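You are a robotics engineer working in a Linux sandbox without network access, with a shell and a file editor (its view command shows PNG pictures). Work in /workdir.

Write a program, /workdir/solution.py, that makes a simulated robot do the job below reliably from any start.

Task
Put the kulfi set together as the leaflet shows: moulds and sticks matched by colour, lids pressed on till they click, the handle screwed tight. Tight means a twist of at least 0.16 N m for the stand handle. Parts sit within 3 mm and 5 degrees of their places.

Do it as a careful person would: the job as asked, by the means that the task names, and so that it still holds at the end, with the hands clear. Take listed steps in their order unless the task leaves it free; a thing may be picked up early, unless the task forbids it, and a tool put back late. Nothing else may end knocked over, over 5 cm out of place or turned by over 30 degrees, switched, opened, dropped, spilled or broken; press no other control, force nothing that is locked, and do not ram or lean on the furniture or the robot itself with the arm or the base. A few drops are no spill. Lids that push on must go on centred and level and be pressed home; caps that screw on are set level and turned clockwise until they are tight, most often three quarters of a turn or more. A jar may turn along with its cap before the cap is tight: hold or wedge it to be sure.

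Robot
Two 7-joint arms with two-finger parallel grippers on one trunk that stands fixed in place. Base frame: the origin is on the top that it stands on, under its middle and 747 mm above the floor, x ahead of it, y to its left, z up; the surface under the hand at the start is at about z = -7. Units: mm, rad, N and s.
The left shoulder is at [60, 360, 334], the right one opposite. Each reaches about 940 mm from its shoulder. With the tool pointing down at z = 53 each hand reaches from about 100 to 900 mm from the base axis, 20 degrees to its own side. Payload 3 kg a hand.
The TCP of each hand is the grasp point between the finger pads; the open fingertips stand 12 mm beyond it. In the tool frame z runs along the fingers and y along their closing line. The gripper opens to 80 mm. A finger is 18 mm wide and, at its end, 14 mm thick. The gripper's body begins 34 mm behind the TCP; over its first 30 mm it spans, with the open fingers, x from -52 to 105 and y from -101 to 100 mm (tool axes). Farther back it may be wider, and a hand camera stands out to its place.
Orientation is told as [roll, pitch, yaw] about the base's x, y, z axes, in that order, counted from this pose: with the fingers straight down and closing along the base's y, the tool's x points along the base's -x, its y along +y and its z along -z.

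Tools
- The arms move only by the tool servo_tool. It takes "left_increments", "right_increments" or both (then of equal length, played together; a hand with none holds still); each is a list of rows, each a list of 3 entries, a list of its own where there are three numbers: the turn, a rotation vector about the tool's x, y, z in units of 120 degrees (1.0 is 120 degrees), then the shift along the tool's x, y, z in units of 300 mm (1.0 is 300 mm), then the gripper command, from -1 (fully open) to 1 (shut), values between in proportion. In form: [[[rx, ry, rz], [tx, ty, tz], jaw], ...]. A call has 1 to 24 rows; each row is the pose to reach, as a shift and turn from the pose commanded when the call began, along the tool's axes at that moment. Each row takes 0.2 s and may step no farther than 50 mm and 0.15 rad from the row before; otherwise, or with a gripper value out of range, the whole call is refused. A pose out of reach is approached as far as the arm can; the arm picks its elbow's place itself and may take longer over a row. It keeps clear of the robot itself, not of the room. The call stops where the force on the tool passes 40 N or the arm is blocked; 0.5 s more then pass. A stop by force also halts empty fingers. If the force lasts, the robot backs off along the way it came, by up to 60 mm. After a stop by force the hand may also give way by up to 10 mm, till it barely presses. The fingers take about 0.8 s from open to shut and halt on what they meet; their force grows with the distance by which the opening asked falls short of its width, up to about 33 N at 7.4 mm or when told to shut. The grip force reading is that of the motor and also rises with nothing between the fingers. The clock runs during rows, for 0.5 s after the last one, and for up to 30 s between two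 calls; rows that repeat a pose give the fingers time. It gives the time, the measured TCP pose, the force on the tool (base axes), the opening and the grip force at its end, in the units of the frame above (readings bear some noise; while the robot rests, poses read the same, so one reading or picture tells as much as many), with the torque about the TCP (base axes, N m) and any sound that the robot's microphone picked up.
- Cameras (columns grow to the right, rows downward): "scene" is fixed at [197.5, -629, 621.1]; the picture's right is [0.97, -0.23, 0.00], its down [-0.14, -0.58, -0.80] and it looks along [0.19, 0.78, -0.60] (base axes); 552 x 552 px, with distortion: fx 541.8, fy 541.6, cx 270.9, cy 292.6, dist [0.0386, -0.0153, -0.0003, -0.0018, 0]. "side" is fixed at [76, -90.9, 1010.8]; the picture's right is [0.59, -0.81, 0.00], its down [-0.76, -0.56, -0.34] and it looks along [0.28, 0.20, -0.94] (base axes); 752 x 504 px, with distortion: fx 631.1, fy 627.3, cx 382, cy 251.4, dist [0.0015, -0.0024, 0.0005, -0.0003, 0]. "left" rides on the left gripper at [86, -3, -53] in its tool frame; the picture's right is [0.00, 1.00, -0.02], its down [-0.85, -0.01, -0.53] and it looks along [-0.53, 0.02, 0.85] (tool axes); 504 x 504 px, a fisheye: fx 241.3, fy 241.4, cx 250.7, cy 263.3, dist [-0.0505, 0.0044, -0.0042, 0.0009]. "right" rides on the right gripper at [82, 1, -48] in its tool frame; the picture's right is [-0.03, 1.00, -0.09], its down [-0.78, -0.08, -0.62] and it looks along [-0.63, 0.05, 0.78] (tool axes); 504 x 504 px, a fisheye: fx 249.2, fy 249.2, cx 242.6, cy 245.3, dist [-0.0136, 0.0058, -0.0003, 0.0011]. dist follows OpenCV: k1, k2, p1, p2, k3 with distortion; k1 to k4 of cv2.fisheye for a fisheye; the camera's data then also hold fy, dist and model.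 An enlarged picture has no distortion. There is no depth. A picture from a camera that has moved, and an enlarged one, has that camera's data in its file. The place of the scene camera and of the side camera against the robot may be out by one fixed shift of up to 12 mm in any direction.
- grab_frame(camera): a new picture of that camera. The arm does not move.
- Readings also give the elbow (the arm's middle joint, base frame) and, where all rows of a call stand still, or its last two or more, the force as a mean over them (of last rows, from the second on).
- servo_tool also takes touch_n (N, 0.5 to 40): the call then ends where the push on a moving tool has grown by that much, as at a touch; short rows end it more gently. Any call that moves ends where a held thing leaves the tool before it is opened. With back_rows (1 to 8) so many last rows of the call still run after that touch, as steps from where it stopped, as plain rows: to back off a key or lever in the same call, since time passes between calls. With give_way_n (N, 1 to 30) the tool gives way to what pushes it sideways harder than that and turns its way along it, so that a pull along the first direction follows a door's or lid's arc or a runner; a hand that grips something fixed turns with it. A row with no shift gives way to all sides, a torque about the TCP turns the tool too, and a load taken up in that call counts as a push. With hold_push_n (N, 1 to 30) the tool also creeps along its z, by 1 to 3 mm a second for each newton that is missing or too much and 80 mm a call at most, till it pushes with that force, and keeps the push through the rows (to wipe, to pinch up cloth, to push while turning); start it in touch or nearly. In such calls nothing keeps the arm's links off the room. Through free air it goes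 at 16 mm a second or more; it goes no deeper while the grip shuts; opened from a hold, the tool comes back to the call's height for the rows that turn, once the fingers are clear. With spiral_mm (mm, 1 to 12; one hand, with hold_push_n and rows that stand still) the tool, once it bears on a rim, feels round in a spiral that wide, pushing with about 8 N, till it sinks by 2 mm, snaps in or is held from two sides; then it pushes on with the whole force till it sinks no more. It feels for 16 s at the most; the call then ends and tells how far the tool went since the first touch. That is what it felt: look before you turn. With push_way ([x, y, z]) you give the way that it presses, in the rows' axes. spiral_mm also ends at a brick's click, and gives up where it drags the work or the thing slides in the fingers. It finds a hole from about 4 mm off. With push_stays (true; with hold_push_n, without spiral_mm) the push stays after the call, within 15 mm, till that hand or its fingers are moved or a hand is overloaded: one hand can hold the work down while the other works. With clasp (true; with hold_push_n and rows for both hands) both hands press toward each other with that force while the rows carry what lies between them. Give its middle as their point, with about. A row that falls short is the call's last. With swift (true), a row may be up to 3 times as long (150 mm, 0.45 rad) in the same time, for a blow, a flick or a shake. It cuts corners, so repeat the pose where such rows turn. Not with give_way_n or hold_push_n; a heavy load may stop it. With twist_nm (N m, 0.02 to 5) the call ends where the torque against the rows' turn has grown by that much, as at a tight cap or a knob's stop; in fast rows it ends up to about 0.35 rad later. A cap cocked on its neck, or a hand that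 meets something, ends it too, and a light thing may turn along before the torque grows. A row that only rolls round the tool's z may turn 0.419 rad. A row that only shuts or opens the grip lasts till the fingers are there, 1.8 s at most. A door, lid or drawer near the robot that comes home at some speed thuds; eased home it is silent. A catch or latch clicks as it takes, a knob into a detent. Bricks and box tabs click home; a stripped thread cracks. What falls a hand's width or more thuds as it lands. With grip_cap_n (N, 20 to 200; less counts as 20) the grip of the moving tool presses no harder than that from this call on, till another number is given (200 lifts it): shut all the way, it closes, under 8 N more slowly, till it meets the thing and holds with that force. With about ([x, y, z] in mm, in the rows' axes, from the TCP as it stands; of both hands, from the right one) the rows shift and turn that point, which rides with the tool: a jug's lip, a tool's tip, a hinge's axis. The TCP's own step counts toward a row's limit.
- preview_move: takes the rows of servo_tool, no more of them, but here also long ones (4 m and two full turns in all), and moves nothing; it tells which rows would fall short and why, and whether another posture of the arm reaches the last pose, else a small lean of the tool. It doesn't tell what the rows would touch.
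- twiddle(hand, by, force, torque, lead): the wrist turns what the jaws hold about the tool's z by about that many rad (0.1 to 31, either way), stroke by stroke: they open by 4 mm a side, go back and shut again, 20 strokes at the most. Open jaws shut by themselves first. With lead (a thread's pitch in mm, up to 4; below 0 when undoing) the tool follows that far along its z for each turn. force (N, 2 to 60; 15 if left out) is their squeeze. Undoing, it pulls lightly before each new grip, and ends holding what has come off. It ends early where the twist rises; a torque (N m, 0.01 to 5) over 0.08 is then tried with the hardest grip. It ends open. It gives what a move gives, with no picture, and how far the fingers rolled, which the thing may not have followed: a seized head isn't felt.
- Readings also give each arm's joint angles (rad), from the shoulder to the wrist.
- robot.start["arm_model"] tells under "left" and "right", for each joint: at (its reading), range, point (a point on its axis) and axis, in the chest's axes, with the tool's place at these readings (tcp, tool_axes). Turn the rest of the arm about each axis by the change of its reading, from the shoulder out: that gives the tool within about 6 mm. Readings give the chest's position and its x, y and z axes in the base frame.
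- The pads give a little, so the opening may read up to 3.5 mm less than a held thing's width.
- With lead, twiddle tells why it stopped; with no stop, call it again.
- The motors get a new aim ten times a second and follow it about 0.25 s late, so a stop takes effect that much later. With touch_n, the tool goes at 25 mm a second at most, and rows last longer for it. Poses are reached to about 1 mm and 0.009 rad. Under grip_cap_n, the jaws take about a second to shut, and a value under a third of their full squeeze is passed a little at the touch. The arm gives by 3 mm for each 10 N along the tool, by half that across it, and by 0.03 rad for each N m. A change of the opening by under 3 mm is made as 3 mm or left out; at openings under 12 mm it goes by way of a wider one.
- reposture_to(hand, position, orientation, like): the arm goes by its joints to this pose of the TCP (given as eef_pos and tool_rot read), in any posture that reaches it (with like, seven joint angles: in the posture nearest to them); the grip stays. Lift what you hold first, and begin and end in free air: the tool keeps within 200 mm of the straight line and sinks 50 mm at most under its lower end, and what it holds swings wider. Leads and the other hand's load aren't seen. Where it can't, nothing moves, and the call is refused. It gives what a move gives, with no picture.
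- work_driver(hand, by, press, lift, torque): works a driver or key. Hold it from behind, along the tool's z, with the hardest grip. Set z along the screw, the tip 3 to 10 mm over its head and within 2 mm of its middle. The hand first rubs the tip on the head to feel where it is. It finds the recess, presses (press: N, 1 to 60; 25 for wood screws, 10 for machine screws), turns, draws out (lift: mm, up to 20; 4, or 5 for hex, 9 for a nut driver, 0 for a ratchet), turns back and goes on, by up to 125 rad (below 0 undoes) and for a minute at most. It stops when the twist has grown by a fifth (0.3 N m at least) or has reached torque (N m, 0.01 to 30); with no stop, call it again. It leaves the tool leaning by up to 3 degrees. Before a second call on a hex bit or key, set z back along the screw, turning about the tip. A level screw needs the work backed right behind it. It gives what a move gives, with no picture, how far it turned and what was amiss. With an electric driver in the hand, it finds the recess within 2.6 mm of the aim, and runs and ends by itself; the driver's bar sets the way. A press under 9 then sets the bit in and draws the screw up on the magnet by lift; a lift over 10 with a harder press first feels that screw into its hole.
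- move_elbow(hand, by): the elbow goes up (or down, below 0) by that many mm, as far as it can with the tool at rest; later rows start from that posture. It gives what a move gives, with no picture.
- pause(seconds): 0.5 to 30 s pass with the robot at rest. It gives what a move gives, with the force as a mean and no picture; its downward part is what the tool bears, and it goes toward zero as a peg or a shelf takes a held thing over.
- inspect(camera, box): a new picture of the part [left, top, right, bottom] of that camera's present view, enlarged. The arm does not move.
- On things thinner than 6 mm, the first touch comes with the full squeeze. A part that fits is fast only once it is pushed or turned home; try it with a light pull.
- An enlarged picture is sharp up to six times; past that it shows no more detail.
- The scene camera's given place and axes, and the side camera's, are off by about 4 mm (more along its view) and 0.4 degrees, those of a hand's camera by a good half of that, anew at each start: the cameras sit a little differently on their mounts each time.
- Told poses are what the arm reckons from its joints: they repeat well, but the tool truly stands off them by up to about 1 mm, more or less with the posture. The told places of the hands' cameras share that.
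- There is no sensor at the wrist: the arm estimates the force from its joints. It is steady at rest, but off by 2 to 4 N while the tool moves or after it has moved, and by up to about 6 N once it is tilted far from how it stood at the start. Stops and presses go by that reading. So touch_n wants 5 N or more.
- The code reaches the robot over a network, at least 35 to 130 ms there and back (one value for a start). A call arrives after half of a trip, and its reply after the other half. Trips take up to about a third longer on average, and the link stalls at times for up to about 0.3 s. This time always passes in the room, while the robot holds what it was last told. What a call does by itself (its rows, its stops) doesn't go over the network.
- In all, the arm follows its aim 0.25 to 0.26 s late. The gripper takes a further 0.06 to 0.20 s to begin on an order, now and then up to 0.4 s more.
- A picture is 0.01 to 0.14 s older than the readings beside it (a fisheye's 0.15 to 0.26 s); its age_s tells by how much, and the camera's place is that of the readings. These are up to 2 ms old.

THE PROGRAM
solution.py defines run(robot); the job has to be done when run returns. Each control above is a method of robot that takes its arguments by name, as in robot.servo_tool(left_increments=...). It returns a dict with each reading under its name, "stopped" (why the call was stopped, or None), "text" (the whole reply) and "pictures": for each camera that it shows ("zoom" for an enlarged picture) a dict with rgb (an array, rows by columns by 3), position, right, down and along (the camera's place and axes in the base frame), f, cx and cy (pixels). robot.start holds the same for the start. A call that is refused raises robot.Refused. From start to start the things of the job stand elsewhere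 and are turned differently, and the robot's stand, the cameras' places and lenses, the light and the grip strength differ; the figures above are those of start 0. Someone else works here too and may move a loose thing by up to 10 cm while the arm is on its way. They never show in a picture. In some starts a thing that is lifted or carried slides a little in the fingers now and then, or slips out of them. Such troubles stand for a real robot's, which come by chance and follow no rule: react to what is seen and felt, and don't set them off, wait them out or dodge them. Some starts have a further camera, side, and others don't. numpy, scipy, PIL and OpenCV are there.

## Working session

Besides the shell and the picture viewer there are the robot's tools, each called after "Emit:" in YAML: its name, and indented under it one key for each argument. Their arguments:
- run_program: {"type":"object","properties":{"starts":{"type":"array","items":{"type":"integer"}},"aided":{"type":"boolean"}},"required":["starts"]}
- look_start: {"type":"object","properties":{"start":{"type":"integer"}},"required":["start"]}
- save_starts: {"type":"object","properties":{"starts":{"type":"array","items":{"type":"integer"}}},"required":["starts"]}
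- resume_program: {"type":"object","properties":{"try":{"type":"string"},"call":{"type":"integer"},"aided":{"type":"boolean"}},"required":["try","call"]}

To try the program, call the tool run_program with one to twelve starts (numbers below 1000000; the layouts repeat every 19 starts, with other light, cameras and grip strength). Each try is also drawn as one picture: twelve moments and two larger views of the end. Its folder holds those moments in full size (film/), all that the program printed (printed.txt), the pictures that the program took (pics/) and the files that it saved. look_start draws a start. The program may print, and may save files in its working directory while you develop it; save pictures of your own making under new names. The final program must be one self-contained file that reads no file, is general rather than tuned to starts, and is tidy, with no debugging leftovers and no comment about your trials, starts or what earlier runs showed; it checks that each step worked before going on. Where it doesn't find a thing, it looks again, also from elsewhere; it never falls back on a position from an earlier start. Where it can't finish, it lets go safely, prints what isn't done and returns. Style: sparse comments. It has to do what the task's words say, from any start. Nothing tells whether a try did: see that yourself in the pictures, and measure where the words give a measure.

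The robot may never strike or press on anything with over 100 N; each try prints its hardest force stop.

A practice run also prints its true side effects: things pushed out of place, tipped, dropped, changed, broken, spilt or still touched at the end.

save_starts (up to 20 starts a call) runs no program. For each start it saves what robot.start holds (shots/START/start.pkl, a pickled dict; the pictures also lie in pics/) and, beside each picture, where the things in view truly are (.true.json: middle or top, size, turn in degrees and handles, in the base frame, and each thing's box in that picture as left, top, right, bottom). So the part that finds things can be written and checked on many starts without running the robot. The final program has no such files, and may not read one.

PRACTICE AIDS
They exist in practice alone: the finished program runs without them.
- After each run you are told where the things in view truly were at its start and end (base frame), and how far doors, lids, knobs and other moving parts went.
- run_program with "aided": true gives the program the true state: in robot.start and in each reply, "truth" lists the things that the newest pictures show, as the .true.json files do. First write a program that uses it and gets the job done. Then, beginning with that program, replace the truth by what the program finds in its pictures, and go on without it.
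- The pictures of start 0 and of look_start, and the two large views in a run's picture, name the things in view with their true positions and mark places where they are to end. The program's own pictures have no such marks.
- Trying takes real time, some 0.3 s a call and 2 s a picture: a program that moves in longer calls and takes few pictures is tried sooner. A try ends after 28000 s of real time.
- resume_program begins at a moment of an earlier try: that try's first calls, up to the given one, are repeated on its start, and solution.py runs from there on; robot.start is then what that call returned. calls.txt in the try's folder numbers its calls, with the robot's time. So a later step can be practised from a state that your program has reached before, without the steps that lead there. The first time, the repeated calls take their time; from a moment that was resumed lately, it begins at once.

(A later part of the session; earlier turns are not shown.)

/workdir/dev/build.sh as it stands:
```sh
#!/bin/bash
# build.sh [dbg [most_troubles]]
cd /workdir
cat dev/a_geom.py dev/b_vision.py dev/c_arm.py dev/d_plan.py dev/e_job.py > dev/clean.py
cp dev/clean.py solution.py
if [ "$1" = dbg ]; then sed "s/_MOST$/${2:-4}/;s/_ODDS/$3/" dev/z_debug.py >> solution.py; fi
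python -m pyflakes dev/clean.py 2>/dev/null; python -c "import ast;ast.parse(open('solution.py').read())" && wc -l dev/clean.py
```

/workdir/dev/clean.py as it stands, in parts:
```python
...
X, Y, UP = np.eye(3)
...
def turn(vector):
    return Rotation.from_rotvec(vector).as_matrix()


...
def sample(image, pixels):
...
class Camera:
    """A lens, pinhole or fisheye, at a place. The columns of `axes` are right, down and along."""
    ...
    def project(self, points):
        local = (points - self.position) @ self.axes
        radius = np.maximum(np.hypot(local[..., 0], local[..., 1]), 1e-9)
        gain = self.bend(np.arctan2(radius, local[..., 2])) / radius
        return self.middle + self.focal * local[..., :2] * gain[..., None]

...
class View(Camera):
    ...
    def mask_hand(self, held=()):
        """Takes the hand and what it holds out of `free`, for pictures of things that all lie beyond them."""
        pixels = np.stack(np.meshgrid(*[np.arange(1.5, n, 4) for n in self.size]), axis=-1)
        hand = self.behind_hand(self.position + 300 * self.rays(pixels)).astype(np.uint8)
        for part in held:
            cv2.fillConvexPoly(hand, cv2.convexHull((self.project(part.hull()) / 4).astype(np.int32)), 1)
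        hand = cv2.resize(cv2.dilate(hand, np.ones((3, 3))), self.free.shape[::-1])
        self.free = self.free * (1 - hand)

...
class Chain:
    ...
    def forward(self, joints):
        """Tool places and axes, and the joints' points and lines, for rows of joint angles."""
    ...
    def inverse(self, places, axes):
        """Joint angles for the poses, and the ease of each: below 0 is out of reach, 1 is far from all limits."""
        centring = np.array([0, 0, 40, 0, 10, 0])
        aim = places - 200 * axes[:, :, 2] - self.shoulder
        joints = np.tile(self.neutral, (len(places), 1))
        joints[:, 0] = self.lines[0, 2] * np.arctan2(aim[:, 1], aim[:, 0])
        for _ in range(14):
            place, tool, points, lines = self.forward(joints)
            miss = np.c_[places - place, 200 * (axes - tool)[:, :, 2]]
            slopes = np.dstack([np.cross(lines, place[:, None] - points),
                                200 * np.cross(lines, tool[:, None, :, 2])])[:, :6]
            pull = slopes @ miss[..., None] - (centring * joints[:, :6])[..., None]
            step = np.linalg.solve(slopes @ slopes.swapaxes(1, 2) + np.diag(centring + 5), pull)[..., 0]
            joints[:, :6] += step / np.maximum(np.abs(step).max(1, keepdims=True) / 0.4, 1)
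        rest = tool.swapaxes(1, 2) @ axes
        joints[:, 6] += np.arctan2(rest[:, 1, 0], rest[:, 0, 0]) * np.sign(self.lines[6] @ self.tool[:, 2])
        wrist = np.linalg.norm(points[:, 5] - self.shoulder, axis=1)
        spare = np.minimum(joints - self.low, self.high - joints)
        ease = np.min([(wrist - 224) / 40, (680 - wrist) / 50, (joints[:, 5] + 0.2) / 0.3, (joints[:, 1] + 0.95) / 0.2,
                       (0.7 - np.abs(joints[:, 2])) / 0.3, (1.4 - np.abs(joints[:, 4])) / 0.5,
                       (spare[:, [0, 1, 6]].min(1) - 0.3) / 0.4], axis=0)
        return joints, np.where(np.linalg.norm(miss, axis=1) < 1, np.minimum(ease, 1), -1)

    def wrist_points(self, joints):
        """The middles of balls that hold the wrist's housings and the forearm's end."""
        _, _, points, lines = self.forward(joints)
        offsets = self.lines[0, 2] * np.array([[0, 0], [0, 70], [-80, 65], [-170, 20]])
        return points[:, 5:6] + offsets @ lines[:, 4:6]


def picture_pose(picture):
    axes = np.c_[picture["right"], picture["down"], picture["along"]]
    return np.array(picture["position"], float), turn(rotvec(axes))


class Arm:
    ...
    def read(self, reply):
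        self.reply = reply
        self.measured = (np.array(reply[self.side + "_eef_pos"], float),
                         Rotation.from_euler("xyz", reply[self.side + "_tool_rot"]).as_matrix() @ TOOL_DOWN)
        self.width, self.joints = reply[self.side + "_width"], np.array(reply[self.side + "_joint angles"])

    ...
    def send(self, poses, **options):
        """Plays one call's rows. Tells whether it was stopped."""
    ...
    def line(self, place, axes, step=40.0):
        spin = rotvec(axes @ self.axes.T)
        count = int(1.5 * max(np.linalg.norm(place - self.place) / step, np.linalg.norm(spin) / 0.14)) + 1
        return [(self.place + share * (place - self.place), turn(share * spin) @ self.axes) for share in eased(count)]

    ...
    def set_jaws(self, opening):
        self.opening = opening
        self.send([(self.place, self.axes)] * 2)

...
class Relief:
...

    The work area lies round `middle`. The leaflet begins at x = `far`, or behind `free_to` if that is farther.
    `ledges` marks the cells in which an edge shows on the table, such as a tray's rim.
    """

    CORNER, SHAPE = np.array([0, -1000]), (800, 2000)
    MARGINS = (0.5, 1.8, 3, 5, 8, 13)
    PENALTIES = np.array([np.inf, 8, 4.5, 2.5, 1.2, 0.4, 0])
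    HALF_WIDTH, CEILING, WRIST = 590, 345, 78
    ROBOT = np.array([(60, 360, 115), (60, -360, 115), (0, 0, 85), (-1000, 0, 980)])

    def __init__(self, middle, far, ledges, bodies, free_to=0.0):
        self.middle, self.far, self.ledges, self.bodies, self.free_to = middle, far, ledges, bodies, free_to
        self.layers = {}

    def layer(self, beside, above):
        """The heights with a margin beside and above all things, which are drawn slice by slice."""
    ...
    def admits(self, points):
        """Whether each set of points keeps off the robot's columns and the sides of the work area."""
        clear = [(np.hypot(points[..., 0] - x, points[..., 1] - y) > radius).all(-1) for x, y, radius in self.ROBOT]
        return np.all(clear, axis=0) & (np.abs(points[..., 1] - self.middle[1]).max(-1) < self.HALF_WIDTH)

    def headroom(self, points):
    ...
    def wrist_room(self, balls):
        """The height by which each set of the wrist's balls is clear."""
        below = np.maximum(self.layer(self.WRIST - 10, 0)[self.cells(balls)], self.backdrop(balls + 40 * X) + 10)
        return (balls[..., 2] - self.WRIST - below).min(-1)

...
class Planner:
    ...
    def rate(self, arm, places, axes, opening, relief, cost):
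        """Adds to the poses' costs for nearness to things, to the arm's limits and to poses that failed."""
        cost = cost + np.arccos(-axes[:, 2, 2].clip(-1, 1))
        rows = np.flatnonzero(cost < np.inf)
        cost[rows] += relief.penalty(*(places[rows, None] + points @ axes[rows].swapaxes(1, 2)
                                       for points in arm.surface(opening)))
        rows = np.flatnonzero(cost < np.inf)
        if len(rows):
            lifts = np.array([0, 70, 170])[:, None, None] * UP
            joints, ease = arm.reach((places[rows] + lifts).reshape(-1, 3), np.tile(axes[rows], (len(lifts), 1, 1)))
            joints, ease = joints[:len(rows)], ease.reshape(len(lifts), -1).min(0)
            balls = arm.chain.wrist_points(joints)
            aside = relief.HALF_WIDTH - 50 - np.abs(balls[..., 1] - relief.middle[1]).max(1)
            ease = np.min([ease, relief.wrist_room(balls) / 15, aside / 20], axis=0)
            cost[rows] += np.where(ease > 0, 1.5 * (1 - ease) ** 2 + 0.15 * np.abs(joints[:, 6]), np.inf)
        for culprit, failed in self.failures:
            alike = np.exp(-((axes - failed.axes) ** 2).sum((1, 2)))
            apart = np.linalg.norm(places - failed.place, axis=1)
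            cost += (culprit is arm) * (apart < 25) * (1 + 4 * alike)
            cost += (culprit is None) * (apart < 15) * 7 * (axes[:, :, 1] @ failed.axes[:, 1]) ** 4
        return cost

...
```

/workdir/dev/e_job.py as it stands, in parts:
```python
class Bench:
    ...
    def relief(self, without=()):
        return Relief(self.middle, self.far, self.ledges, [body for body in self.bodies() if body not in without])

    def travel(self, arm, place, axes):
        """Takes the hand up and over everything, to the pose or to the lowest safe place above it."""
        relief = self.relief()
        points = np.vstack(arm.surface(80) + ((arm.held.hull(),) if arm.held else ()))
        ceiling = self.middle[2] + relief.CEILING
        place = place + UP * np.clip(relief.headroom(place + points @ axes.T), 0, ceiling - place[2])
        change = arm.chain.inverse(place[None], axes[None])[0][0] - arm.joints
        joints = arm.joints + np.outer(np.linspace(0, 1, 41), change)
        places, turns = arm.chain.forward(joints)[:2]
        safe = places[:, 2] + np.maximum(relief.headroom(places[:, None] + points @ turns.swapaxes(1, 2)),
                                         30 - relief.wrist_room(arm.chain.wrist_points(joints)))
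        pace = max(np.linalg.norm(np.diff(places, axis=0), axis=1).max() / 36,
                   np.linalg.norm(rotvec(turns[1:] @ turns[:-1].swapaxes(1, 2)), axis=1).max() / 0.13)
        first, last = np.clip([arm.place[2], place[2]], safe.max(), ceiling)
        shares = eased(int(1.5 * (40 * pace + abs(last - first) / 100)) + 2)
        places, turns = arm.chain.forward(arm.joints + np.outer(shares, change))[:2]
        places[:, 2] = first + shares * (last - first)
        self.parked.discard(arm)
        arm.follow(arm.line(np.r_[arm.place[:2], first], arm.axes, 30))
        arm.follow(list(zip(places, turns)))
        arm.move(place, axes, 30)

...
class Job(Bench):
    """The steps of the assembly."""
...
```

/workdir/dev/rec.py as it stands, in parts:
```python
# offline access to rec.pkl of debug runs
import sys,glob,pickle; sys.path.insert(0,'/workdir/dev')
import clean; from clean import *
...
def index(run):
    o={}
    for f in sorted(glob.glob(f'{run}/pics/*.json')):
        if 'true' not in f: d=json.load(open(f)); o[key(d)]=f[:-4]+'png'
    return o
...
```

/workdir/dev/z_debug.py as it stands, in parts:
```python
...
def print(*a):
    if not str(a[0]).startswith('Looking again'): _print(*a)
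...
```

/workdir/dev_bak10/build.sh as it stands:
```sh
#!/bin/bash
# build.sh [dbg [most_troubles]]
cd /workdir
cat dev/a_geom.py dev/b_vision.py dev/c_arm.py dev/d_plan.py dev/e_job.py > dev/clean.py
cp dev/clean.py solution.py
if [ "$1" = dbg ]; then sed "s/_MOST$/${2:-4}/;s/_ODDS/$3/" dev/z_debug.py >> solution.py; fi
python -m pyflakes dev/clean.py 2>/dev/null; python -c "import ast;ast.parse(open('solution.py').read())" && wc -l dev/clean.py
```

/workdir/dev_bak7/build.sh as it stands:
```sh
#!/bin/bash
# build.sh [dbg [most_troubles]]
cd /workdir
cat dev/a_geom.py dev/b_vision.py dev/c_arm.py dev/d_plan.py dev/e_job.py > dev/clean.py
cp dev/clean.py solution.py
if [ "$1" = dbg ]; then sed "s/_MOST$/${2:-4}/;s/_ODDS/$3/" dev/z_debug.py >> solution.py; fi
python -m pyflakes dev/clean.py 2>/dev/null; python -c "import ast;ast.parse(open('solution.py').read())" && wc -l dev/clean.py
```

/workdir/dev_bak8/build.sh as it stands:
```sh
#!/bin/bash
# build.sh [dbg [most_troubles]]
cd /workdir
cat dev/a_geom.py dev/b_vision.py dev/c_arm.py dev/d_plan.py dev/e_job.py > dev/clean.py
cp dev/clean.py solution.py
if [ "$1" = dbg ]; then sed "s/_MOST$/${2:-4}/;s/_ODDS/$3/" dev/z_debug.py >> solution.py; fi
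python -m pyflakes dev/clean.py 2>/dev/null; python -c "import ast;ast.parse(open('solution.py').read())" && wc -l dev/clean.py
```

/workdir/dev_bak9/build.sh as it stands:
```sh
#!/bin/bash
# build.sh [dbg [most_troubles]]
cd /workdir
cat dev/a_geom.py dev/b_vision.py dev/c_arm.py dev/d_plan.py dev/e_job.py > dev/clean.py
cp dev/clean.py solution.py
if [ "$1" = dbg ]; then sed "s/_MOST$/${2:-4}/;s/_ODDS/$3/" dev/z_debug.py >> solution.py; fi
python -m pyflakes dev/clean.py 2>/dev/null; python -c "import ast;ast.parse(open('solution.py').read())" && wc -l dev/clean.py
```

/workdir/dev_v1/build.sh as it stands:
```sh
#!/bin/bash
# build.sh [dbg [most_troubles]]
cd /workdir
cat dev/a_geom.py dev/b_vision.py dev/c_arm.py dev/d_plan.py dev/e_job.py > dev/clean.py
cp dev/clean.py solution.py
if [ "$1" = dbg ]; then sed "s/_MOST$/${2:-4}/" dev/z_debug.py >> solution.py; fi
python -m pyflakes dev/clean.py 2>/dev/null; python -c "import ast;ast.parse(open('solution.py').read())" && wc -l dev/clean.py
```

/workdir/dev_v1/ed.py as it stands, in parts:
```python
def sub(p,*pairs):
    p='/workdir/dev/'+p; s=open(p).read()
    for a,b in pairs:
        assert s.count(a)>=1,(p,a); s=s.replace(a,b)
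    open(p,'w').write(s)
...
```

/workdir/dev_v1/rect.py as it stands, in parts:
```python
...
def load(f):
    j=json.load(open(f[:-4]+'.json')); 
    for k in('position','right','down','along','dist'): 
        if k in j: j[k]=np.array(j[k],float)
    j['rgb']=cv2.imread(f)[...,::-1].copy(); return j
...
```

```bash
cd /workdir && cat > dev/wall.py <<'EOF'
import sys,pickle; sys.path.insert(0,'/workdir/dev')
from clean import *
tiles=[]
for s in range(19):
    st=pickle.load(open(f'/workdir/shots/{s}/start.pkl','rb'))
    p=st['pictures']['right']; c=Camera(p,*picture_pose(p))
    xs=np.arange(900,500,-2.); ys=np.arange(-200,-450,-2.)
    g=np.stack(np.broadcast_arrays(xs[:,None],ys[None],-4.),-1)
    im=np.ascontiguousarray(sample(p['rgb'],c.project(g)))
    im=np.clip(im*1.5,0,255).astype(np.uint8)
    for x in range(550,900,50):
        r=(900-x)//2; cv2.line(im,(0,r),(10,r),(255,0,0)); cv2.putText(im,str(x),(12,r+4),0,.35,(255,255,0))
    cv2.putText(im,str(s),(90,14),0,.5,(255,0,0)); tiles.append(im)
    print(s,st['left_eef_pos'],st['right_eef_pos'])
tiles.append(0*tiles[0])
cv2.imwrite('/workdir/my/a.png',np.vstack([np.hstack(tiles[:10]),np.hstack(tiles[10:])])[...,::-1])
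EOF
python dev/wall.py
```

```text
0 [643.0, 194.0, 261.0] [513.0, -274.1, 288.3]
1 [559.3, 222.4, 351.1] [552.3, -327.3, 284.4]
2 [599.9, 232.4, 312.7] [466.5, -237.9, 298.0]
3 [586.5, 90.8, 240.0] [467.5, -283.2, 333.2]
4 [599.4, 279.9, 308.4] [480.4, -222.8, 339.6]
5 [637.9, 116.9, 248.4] [564.6, -408.4, 329.1]
6 [435.6, 398.1, 325.5] [483.9, 30.9, 260.8]
7 [558.4, 143.0, 324.9] [578.5, -262.3, 268.8]
8 [505.4, 98.2, 326.7] [507.0, -241.0, 277.4]
9 [599.8, 166.2, 267.6] [557.6, -276.1, 345.7]
10 [540.6, 201.5, 351.1] [586.1, -289.4, 350.0]
11 [547.1, 14.9, 256.2] [390.9, -340.7, 337.4]
12 [411.8, 502.5, 334.1] [555.3, 75.6, 283.3]
13 [613.8, 279.8, 315.3] [552.7, -325.8, 281.0]
14 [631.7, 227.9, 245.5] [509.0, -286.5, 266.4]
15 [635.2, 234.3, 327.5] [605.4, -283.7, 265.9]
16 [430.8, 492.4, 348.5] [527.4, 95.4, 324.8]
17 [484.0, 243.8, 344.9] [545.6, -126.9, 298.3]
18 [658.1, 123.6, 346.9] [534.8, -333.0, 305.0]
```

View /workdir/my/a.png

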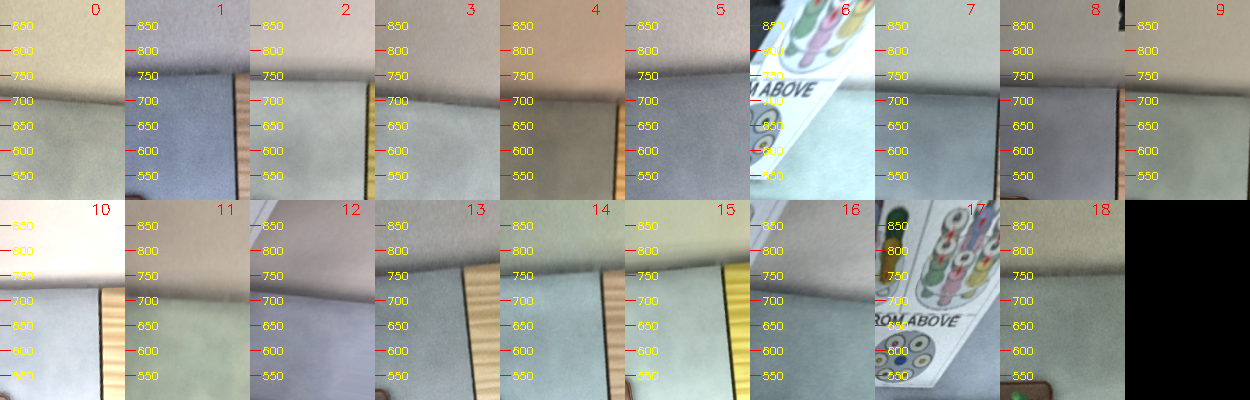

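```bash
cd /workdir && cat > /tmp/w.py <<'EOF'
import sys; sys.path.insert(0,'/workdir/dev')
from ed import sub
sub('e_job.py',("""        places, turns = arm.chain.forward(arm.joints + np.outer(shares, change))[:2]
        places[:, 2] = first + shares * (last - first)
""","""        joints = arm.joints + np.outer(shares, change)
        places, turns = arm.chain.forward(joints)[:2]
        front = np.maximum(places[:, 0] + (turns[:, 0] @ points.T).max(1),
                           arm.chain.wrist_points(joints)[..., 0].max(1) + relief.WRIST - 20)
        places[:, 0] -= np.maximum(front - max(relief.DEPTH, front[0], front[-1]), 0)
        places[:, 2] = first + shares * (last - first)
"""))
sub('d_plan.py',("HALF_WIDTH, CEILING, WRIST = 590, 345, 78","HALF_WIDTH, DEPTH, CEILING, WRIST = 590, 660, 345, 78"),
("""keeps off the robot's columns and the sides of the work area.\"\"\"
        clear = [(np.hypot(points[..., 0] - x, points[..., 1] - y) > radius).all(-1) for x, y, radius in self.ROBOT]
        return np.all(clear, axis=0) & (np.abs(points[..., 1] - self.middle[1]).max(-1) < self.HALF_WIDTH)
""","""keeps off the robot's columns and the walls.\"\"\"
        clear = [(np.hypot(points[..., 0] - x, points[..., 1] - y) > radius).all(-1) for x, y, radius in self.ROBOT]
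        return np.all(clear, axis=0) & (self.leeway(points) > 0)

    def leeway(self, points):
        \"\"\"How far each set of points keeps within the sides and the back of the room that the arms may use.\"\"\"
        aside = np.abs(points[..., 1] - self.middle[1]).max(-1)
        return np.minimum(self.HALF_WIDTH - aside, self.DEPTH - points[..., 0].max(-1))
"""),
("""            aside = relief.HALF_WIDTH - 50 - np.abs(balls[..., 1] - relief.middle[1]).max(1)
            ease = np.min([ease, relief.wrist_room(balls) / 15, aside / 20], axis=0)
""","""            ease = np.min([ease, relief.wrist_room(balls) / 15, (relief.leeway(balls) - 50) / 20], axis=0)
"""))
EOF
python /tmp/w.py; dev/build.sh dbg 16
cat > dev/oa.py <<'EOF'
import sys,pickle,glob,re; sys.path.insert(0,'/workdir/dev')
from clean import *
np.set_printoptions(suppress=True,precision=0,linewidth=200)
st=pickle.load(open('/workdir/shots/0/start.pkl','rb'))
class R: start=st
J=Job(R); L,Rt=J.arms
for f in sorted(glob.glob('/workdir/runs/0[123]*/log.txt')):
    if f.split('/')[-2]<'019': continue
    T=open(f).read().split('\n')
    for i,l in enumerate(T):
        if 'would meet' in l or ('out of reach' in l and 'TROUBLE' not in l) or 'short by' in l:
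            h=eval(l[l.index("['"):] if "['" in l else l[l.index('["'):])
            ql,qr,pl,pr=map(np.array,h[-4:])
            p,ax=Rt.chain.forward(qr[None])[:2]
            print(f.split('/')[-2][:3]+f.split('/')[-2][9:],l[:6],h[0][h[0].find('row'):][7:62],'TCP',pr,'wr',Rt.chain.wrist_points(qr[None])[0,0],'eye',p[0]+ax[0]@Rt.eye,'L',pl[:2],'TROUBLE' in T[i+1])
EOF
python dev/oa.py | tail -50
```

```text
2024 dev/clean.py
019114 [327 5 row 9: the arm would meet the other arm; short by 5.0 m TCP [260. 224. 252.] wr [244. 182. 472.] eye [267. 152. 317.] L [372. 641.] True
019117 [905 1 row 9: the arm would meet the other arm; short by 3.0 m TCP [ 465. -469.  300.] wr [ 382. -437.  506.] eye [ 381. -468.  348.] L [ 242. -215.] False
020124 [158 2 row 7: the arm would meet the other arm; short by 6.0 m TCP [220. 212. 271.] wr [172.  51. 420.] eye [241. 263. 350.] L [320. 690.] True
020124 [225 3 row 3: the arm would meet the other arm; short by 6.0 m TCP [238. 201. 275.] wr [191.  42. 428.] eye [272. 247. 353.] L [320. 690.] True
020124 [288 4 row 5: the arm would meet the other arm; short by 4.0 m TCP [231. 208. 273.] wr [185.  47. 424.] eye [255. 258. 351.] L [320. 690.] True
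020124 [355 5 row 6: the arm would meet the other arm; short by 7.0 m TCP [221. 212. 273.] wr [177.  50. 422.] eye [240. 263. 351.] L [319. 690.] True
020124 [418 6 row 5: the arm would meet the other arm; short by 12.0  TCP [240. 204. 273.] wr [191.  45. 424.] eye [267. 253. 352.] L [320. 689.] True
021134 [65 94 (row 11: the arm would meet the other arm; short by 10. TCP [272. 201. 229.] wr [211. 114. 428.] eye [325. 241. 299.] L [344. 669.] True
021139 [465 8 (row 10: the arm would meet the other arm; short by 6.0 TCP [270.   1. 240.] wr [130. 113. 375.] eye [255.  19. 333.] L [471. 448.] True
025124 [118 1 row 8: the arm would meet the other arm; short by 4.0 m TCP [214. 216. 256.] wr [180.  51. 406.] eye [232. 267. 335.] L [337. 676.] True
027160 [335 6 (row 22: the arm would meet the other arm; short by 3.0 TCP [258. 256. 274.] wr [234. 194. 489.] eye [234. 181. 330.] L [379. 632.] False
027160 [336 6 row 1: the arm would meet the other arm; short by 9.0 m TCP [258. 256. 274.] wr [234. 194. 489.] eye [234. 181. 330.] L [379. 632.] True
027162 [77 10 (row 11: the arm would meet the other arm; short by 7.0 TCP [308. 238. 174.] wr [293. 234. 398.] eye [325. 181. 251.] L [333. 678.] True
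027163 [596 9 row 4: the arm would meet the other arm; short by 4.0 m TCP [ 467. -470.  300.] wr [ 383. -441.  507.] eye [ 383. -469.  348.] L [ 253. -255.] True
0321002 [249 4 row 2: the arm would meet the other arm; short by 9.0 m TCP [230. 226. 248.] wr [219. 185. 469.] eye [203. 159. 312.] L [380. 632.] True
0321002 [338 5 row 2: the arm would meet the other arm; short by 22.0  TCP [255. 142. 202.] wr [134.  92. 385.] eye [276. 138. 296.] L [379. 633.] False
0321002 [345 5 row 1: the arm would meet the other arm; short by 14.0  TCP [254. 142. 202.] wr [132.  91. 384.] eye [274. 138. 296.] L [379. 633.] True
```

```bash
cd /workdir && cp dev/clean.py solution.py && cat >> solution.py <<'EOF'

def run(robot):
    np.set_printoptions(suppress=True, precision=2, linewidth=200)
    robot.start = {**robot.start, **robot.pause(seconds=1), 'pictures': {k: robot.grab_frame(camera=k)['pictures'][k] for k in ('left', 'right')}}
    J = Job(robot)
    a = J.arms[0]; a.opening = a.width
    def show(w):
        r = robot.pause(seconds=1.5); t = robot.grab_frame(camera='left')['truth']
        g = {x['name']: x.get('turn', x.get('turned', x.get('yaw'))) for x in t if 'stand' in x['name']}
        print(w, 'yaw', round(np.degrees(r['left_tool_rot'][2]),1), 'Mz', r['left_moment'][2], 'Fz', r['left_contact_force'][2], g)
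    show('open'); show('open')
    a.set_jaws(0); show('shut')
    for i in range(16):
        a.send([(a.place, turn(UP*0.01*(1+(i>9)*3)) @ a.axes)]*2); show(i)
EOF
```

```text
(no output)
```

Emit:
resume_program:
  try: "032_start1002"
  call: 155
  aided: true

```text
start 1002: the program ran to its end; ended at 376 s after 58 calls; force stops 0; side effects: kulfi handle is still touched; picture: runs/034_start1002/film.png
truly, at the start (base frame, mm): kulfi stand middle [305.0, 163.0, 38.0], turned -81.0 degrees; yellow kulfi mould middle [360.0, 347.0, 41.0], turned -11.0 degrees; yellow kulfi stick middle [439.0, -12.0, 56.0], turned -79.0 degrees; green kulfi mould middle [302.0, 520.0, 41.0], turned 154.0 degrees; green kulfi stick middle [453.0, -93.0, 56.0], turned -79.0 degrees; pink kulfi mould middle [267.0, 353.0, 41.0], turned 146.0 degrees; pink kulfi stick middle [430.0, 28.0, 56.0], turned -79.0 degrees; yellow kulfi mould middle [264.0, 428.0, 41.0], turned 137.0 degrees; yellow kulfi stick middle [461.0, -132.0, 56.0], turned -79.0 degrees; green kulfi mould middle [396.0, 510.0, 41.0], turned 99.0 degrees; green kulfi stick middle [467.0, -174.0, 56.0], turned -79.0 degrees; pink kulfi mould middle [368.0, 432.0, 41.0], turned 157.0 degrees; pink kulfi stick middle [445.0, -53.0, 56.0], turned -79.0 degrees; stand handle middle [455.0, 366.0, 46.0], turned -133.0 degrees; mould lid middle [366.0, -86.0, 9.0], turned -90.0 degrees; mould lid middle [263.0, -38.0, 9.0], turned -95.0 degrees
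truly, at the end (base frame, mm): kulfi stand middle [309.0, 167.0, 38.0], turned -95.0 degrees; yellow kulfi mould middle [360.0, 347.0, 41.0], turned -11.0 degrees; yellow kulfi stick middle [439.0, -12.0, 56.0], turned -79.0 degrees; green kulfi mould middle [302.0, 520.0, 41.0], turned 154.0 degrees; green kulfi stick middle [453.0, -93.0, 56.0], turned -79.0 degrees; pink kulfi mould middle [267.0, 353.0, 41.0], turned 146.0 degrees; pink kulfi stick middle [430.0, 28.0, 56.0], turned -79.0 degrees; yellow kulfi mould middle [264.0, 428.0, 41.0], turned 137.0 degrees; yellow kulfi stick middle [461.0, -132.0, 56.0], turned -79.0 degrees; green kulfi stick middle [467.0, -174.0, 56.0], turned -79.0 degrees; pink kulfi mould middle [368.0, 432.0, 41.0], turned 157.0 degrees; pink kulfi stick middle [445.0, -53.0, 56.0], turned -79.0 degrees; stand handle middle [309.0, 167.0, 112.0], turned 67.0 degrees; mould lid middle [366.0, -86.0, 9.0], turned -90.0 degrees; mould lid middle [263.0, -38.0, 9.0], turned -95.0 degrees; mould lid middle [274.0, -216.0, 9.0], turned -91.0 degrees
open yaw -117.8 Mz 0.03 Fz -0.7 {'kulfi stand': -95.0, 'stand handle': 47.0}
open yaw -117.8 Mz 0.02 Fz -0.7 {'kulfi stand': -95.0, 'stand handle': 47.0}
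shut yaw -118.0 Mz -0.07 Fz -0.6 {'kulfi stand': -95.0, 'stand handle': 47.0}
0 yaw -118.0 Mz -0.23 Fz -0.6 {'kulfi stand': -95.0, 'stand handle': 47.0}
1 yaw -117.1 Mz -0.27 Fz -0.9 {'kulfi stand': -95.0, 'stand handle': 47.0}
2 yaw -116.4 Mz -0.24 Fz -1.0 {'kulfi stand': -95.0, 'stand handle': 48.0}
3 yaw -115.9 Mz -0.23 Fz -0.9 {'kulfi stand': -95.0, 'stand handle': 48.0}
4 yaw -115.4 Mz -0.25 Fz -1.0 {'kulfi stand': -95.0, 'stand handle': 49.0}
5 yaw -114.8 Mz -0.28 Fz -0.6 {'kulfi stand': -95.0, 'stand handle': 50.0}
6 yaw -114.3 Mz -0.2 Fz -0.6 {'kulfi stand': -95.0, 'stand handle': 50.0}
7 yaw -113.7 Mz -0.25 Fz -0.8 {'kulfi stand': -95.0, 'stand handle': 51.0}
8 yaw -113.2 Mz -0.31 Fz -0.6 {'kulfi stand': -95.0, 'stand handle': 51.0}
9 yaw -112.6 Mz -0.3 Fz -0.2 {'kulfi stand': -95.0, 'stand handle': 52.0}
10 yaw -110.3 Mz -0.24 Fz 0.1 {'kulfi stand': -95.0, 'stand handle': 54.0}
11 yaw -107.8 Mz -0.23 Fz -0.1 {'kulfi stand': -95.0, 'stand handle': 57.0}
12 yaw -105.7 Mz -0.18 Fz 0.4 {'kulfi stand': -95.0, 'stand handle': 59.0}
13 yaw -102.9 Mz -0.1 Fz -0.1 {'kulfi stand': -95.0, 'stand handle': 62.0}
14 yaw -100.9 Mz -0.19 Fz -0.6 {'kulfi stand': -95.0, 'stand handle': 64.0}
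15 yaw -98.3 Mz -0.26 Fz -0.6 {'kulfi stand': -95.0, 'stand handle': 67.0}
```

```bash
cd /workdir; dev/build.sh dbg 16
```

```text
2024 dev/clean.py
```

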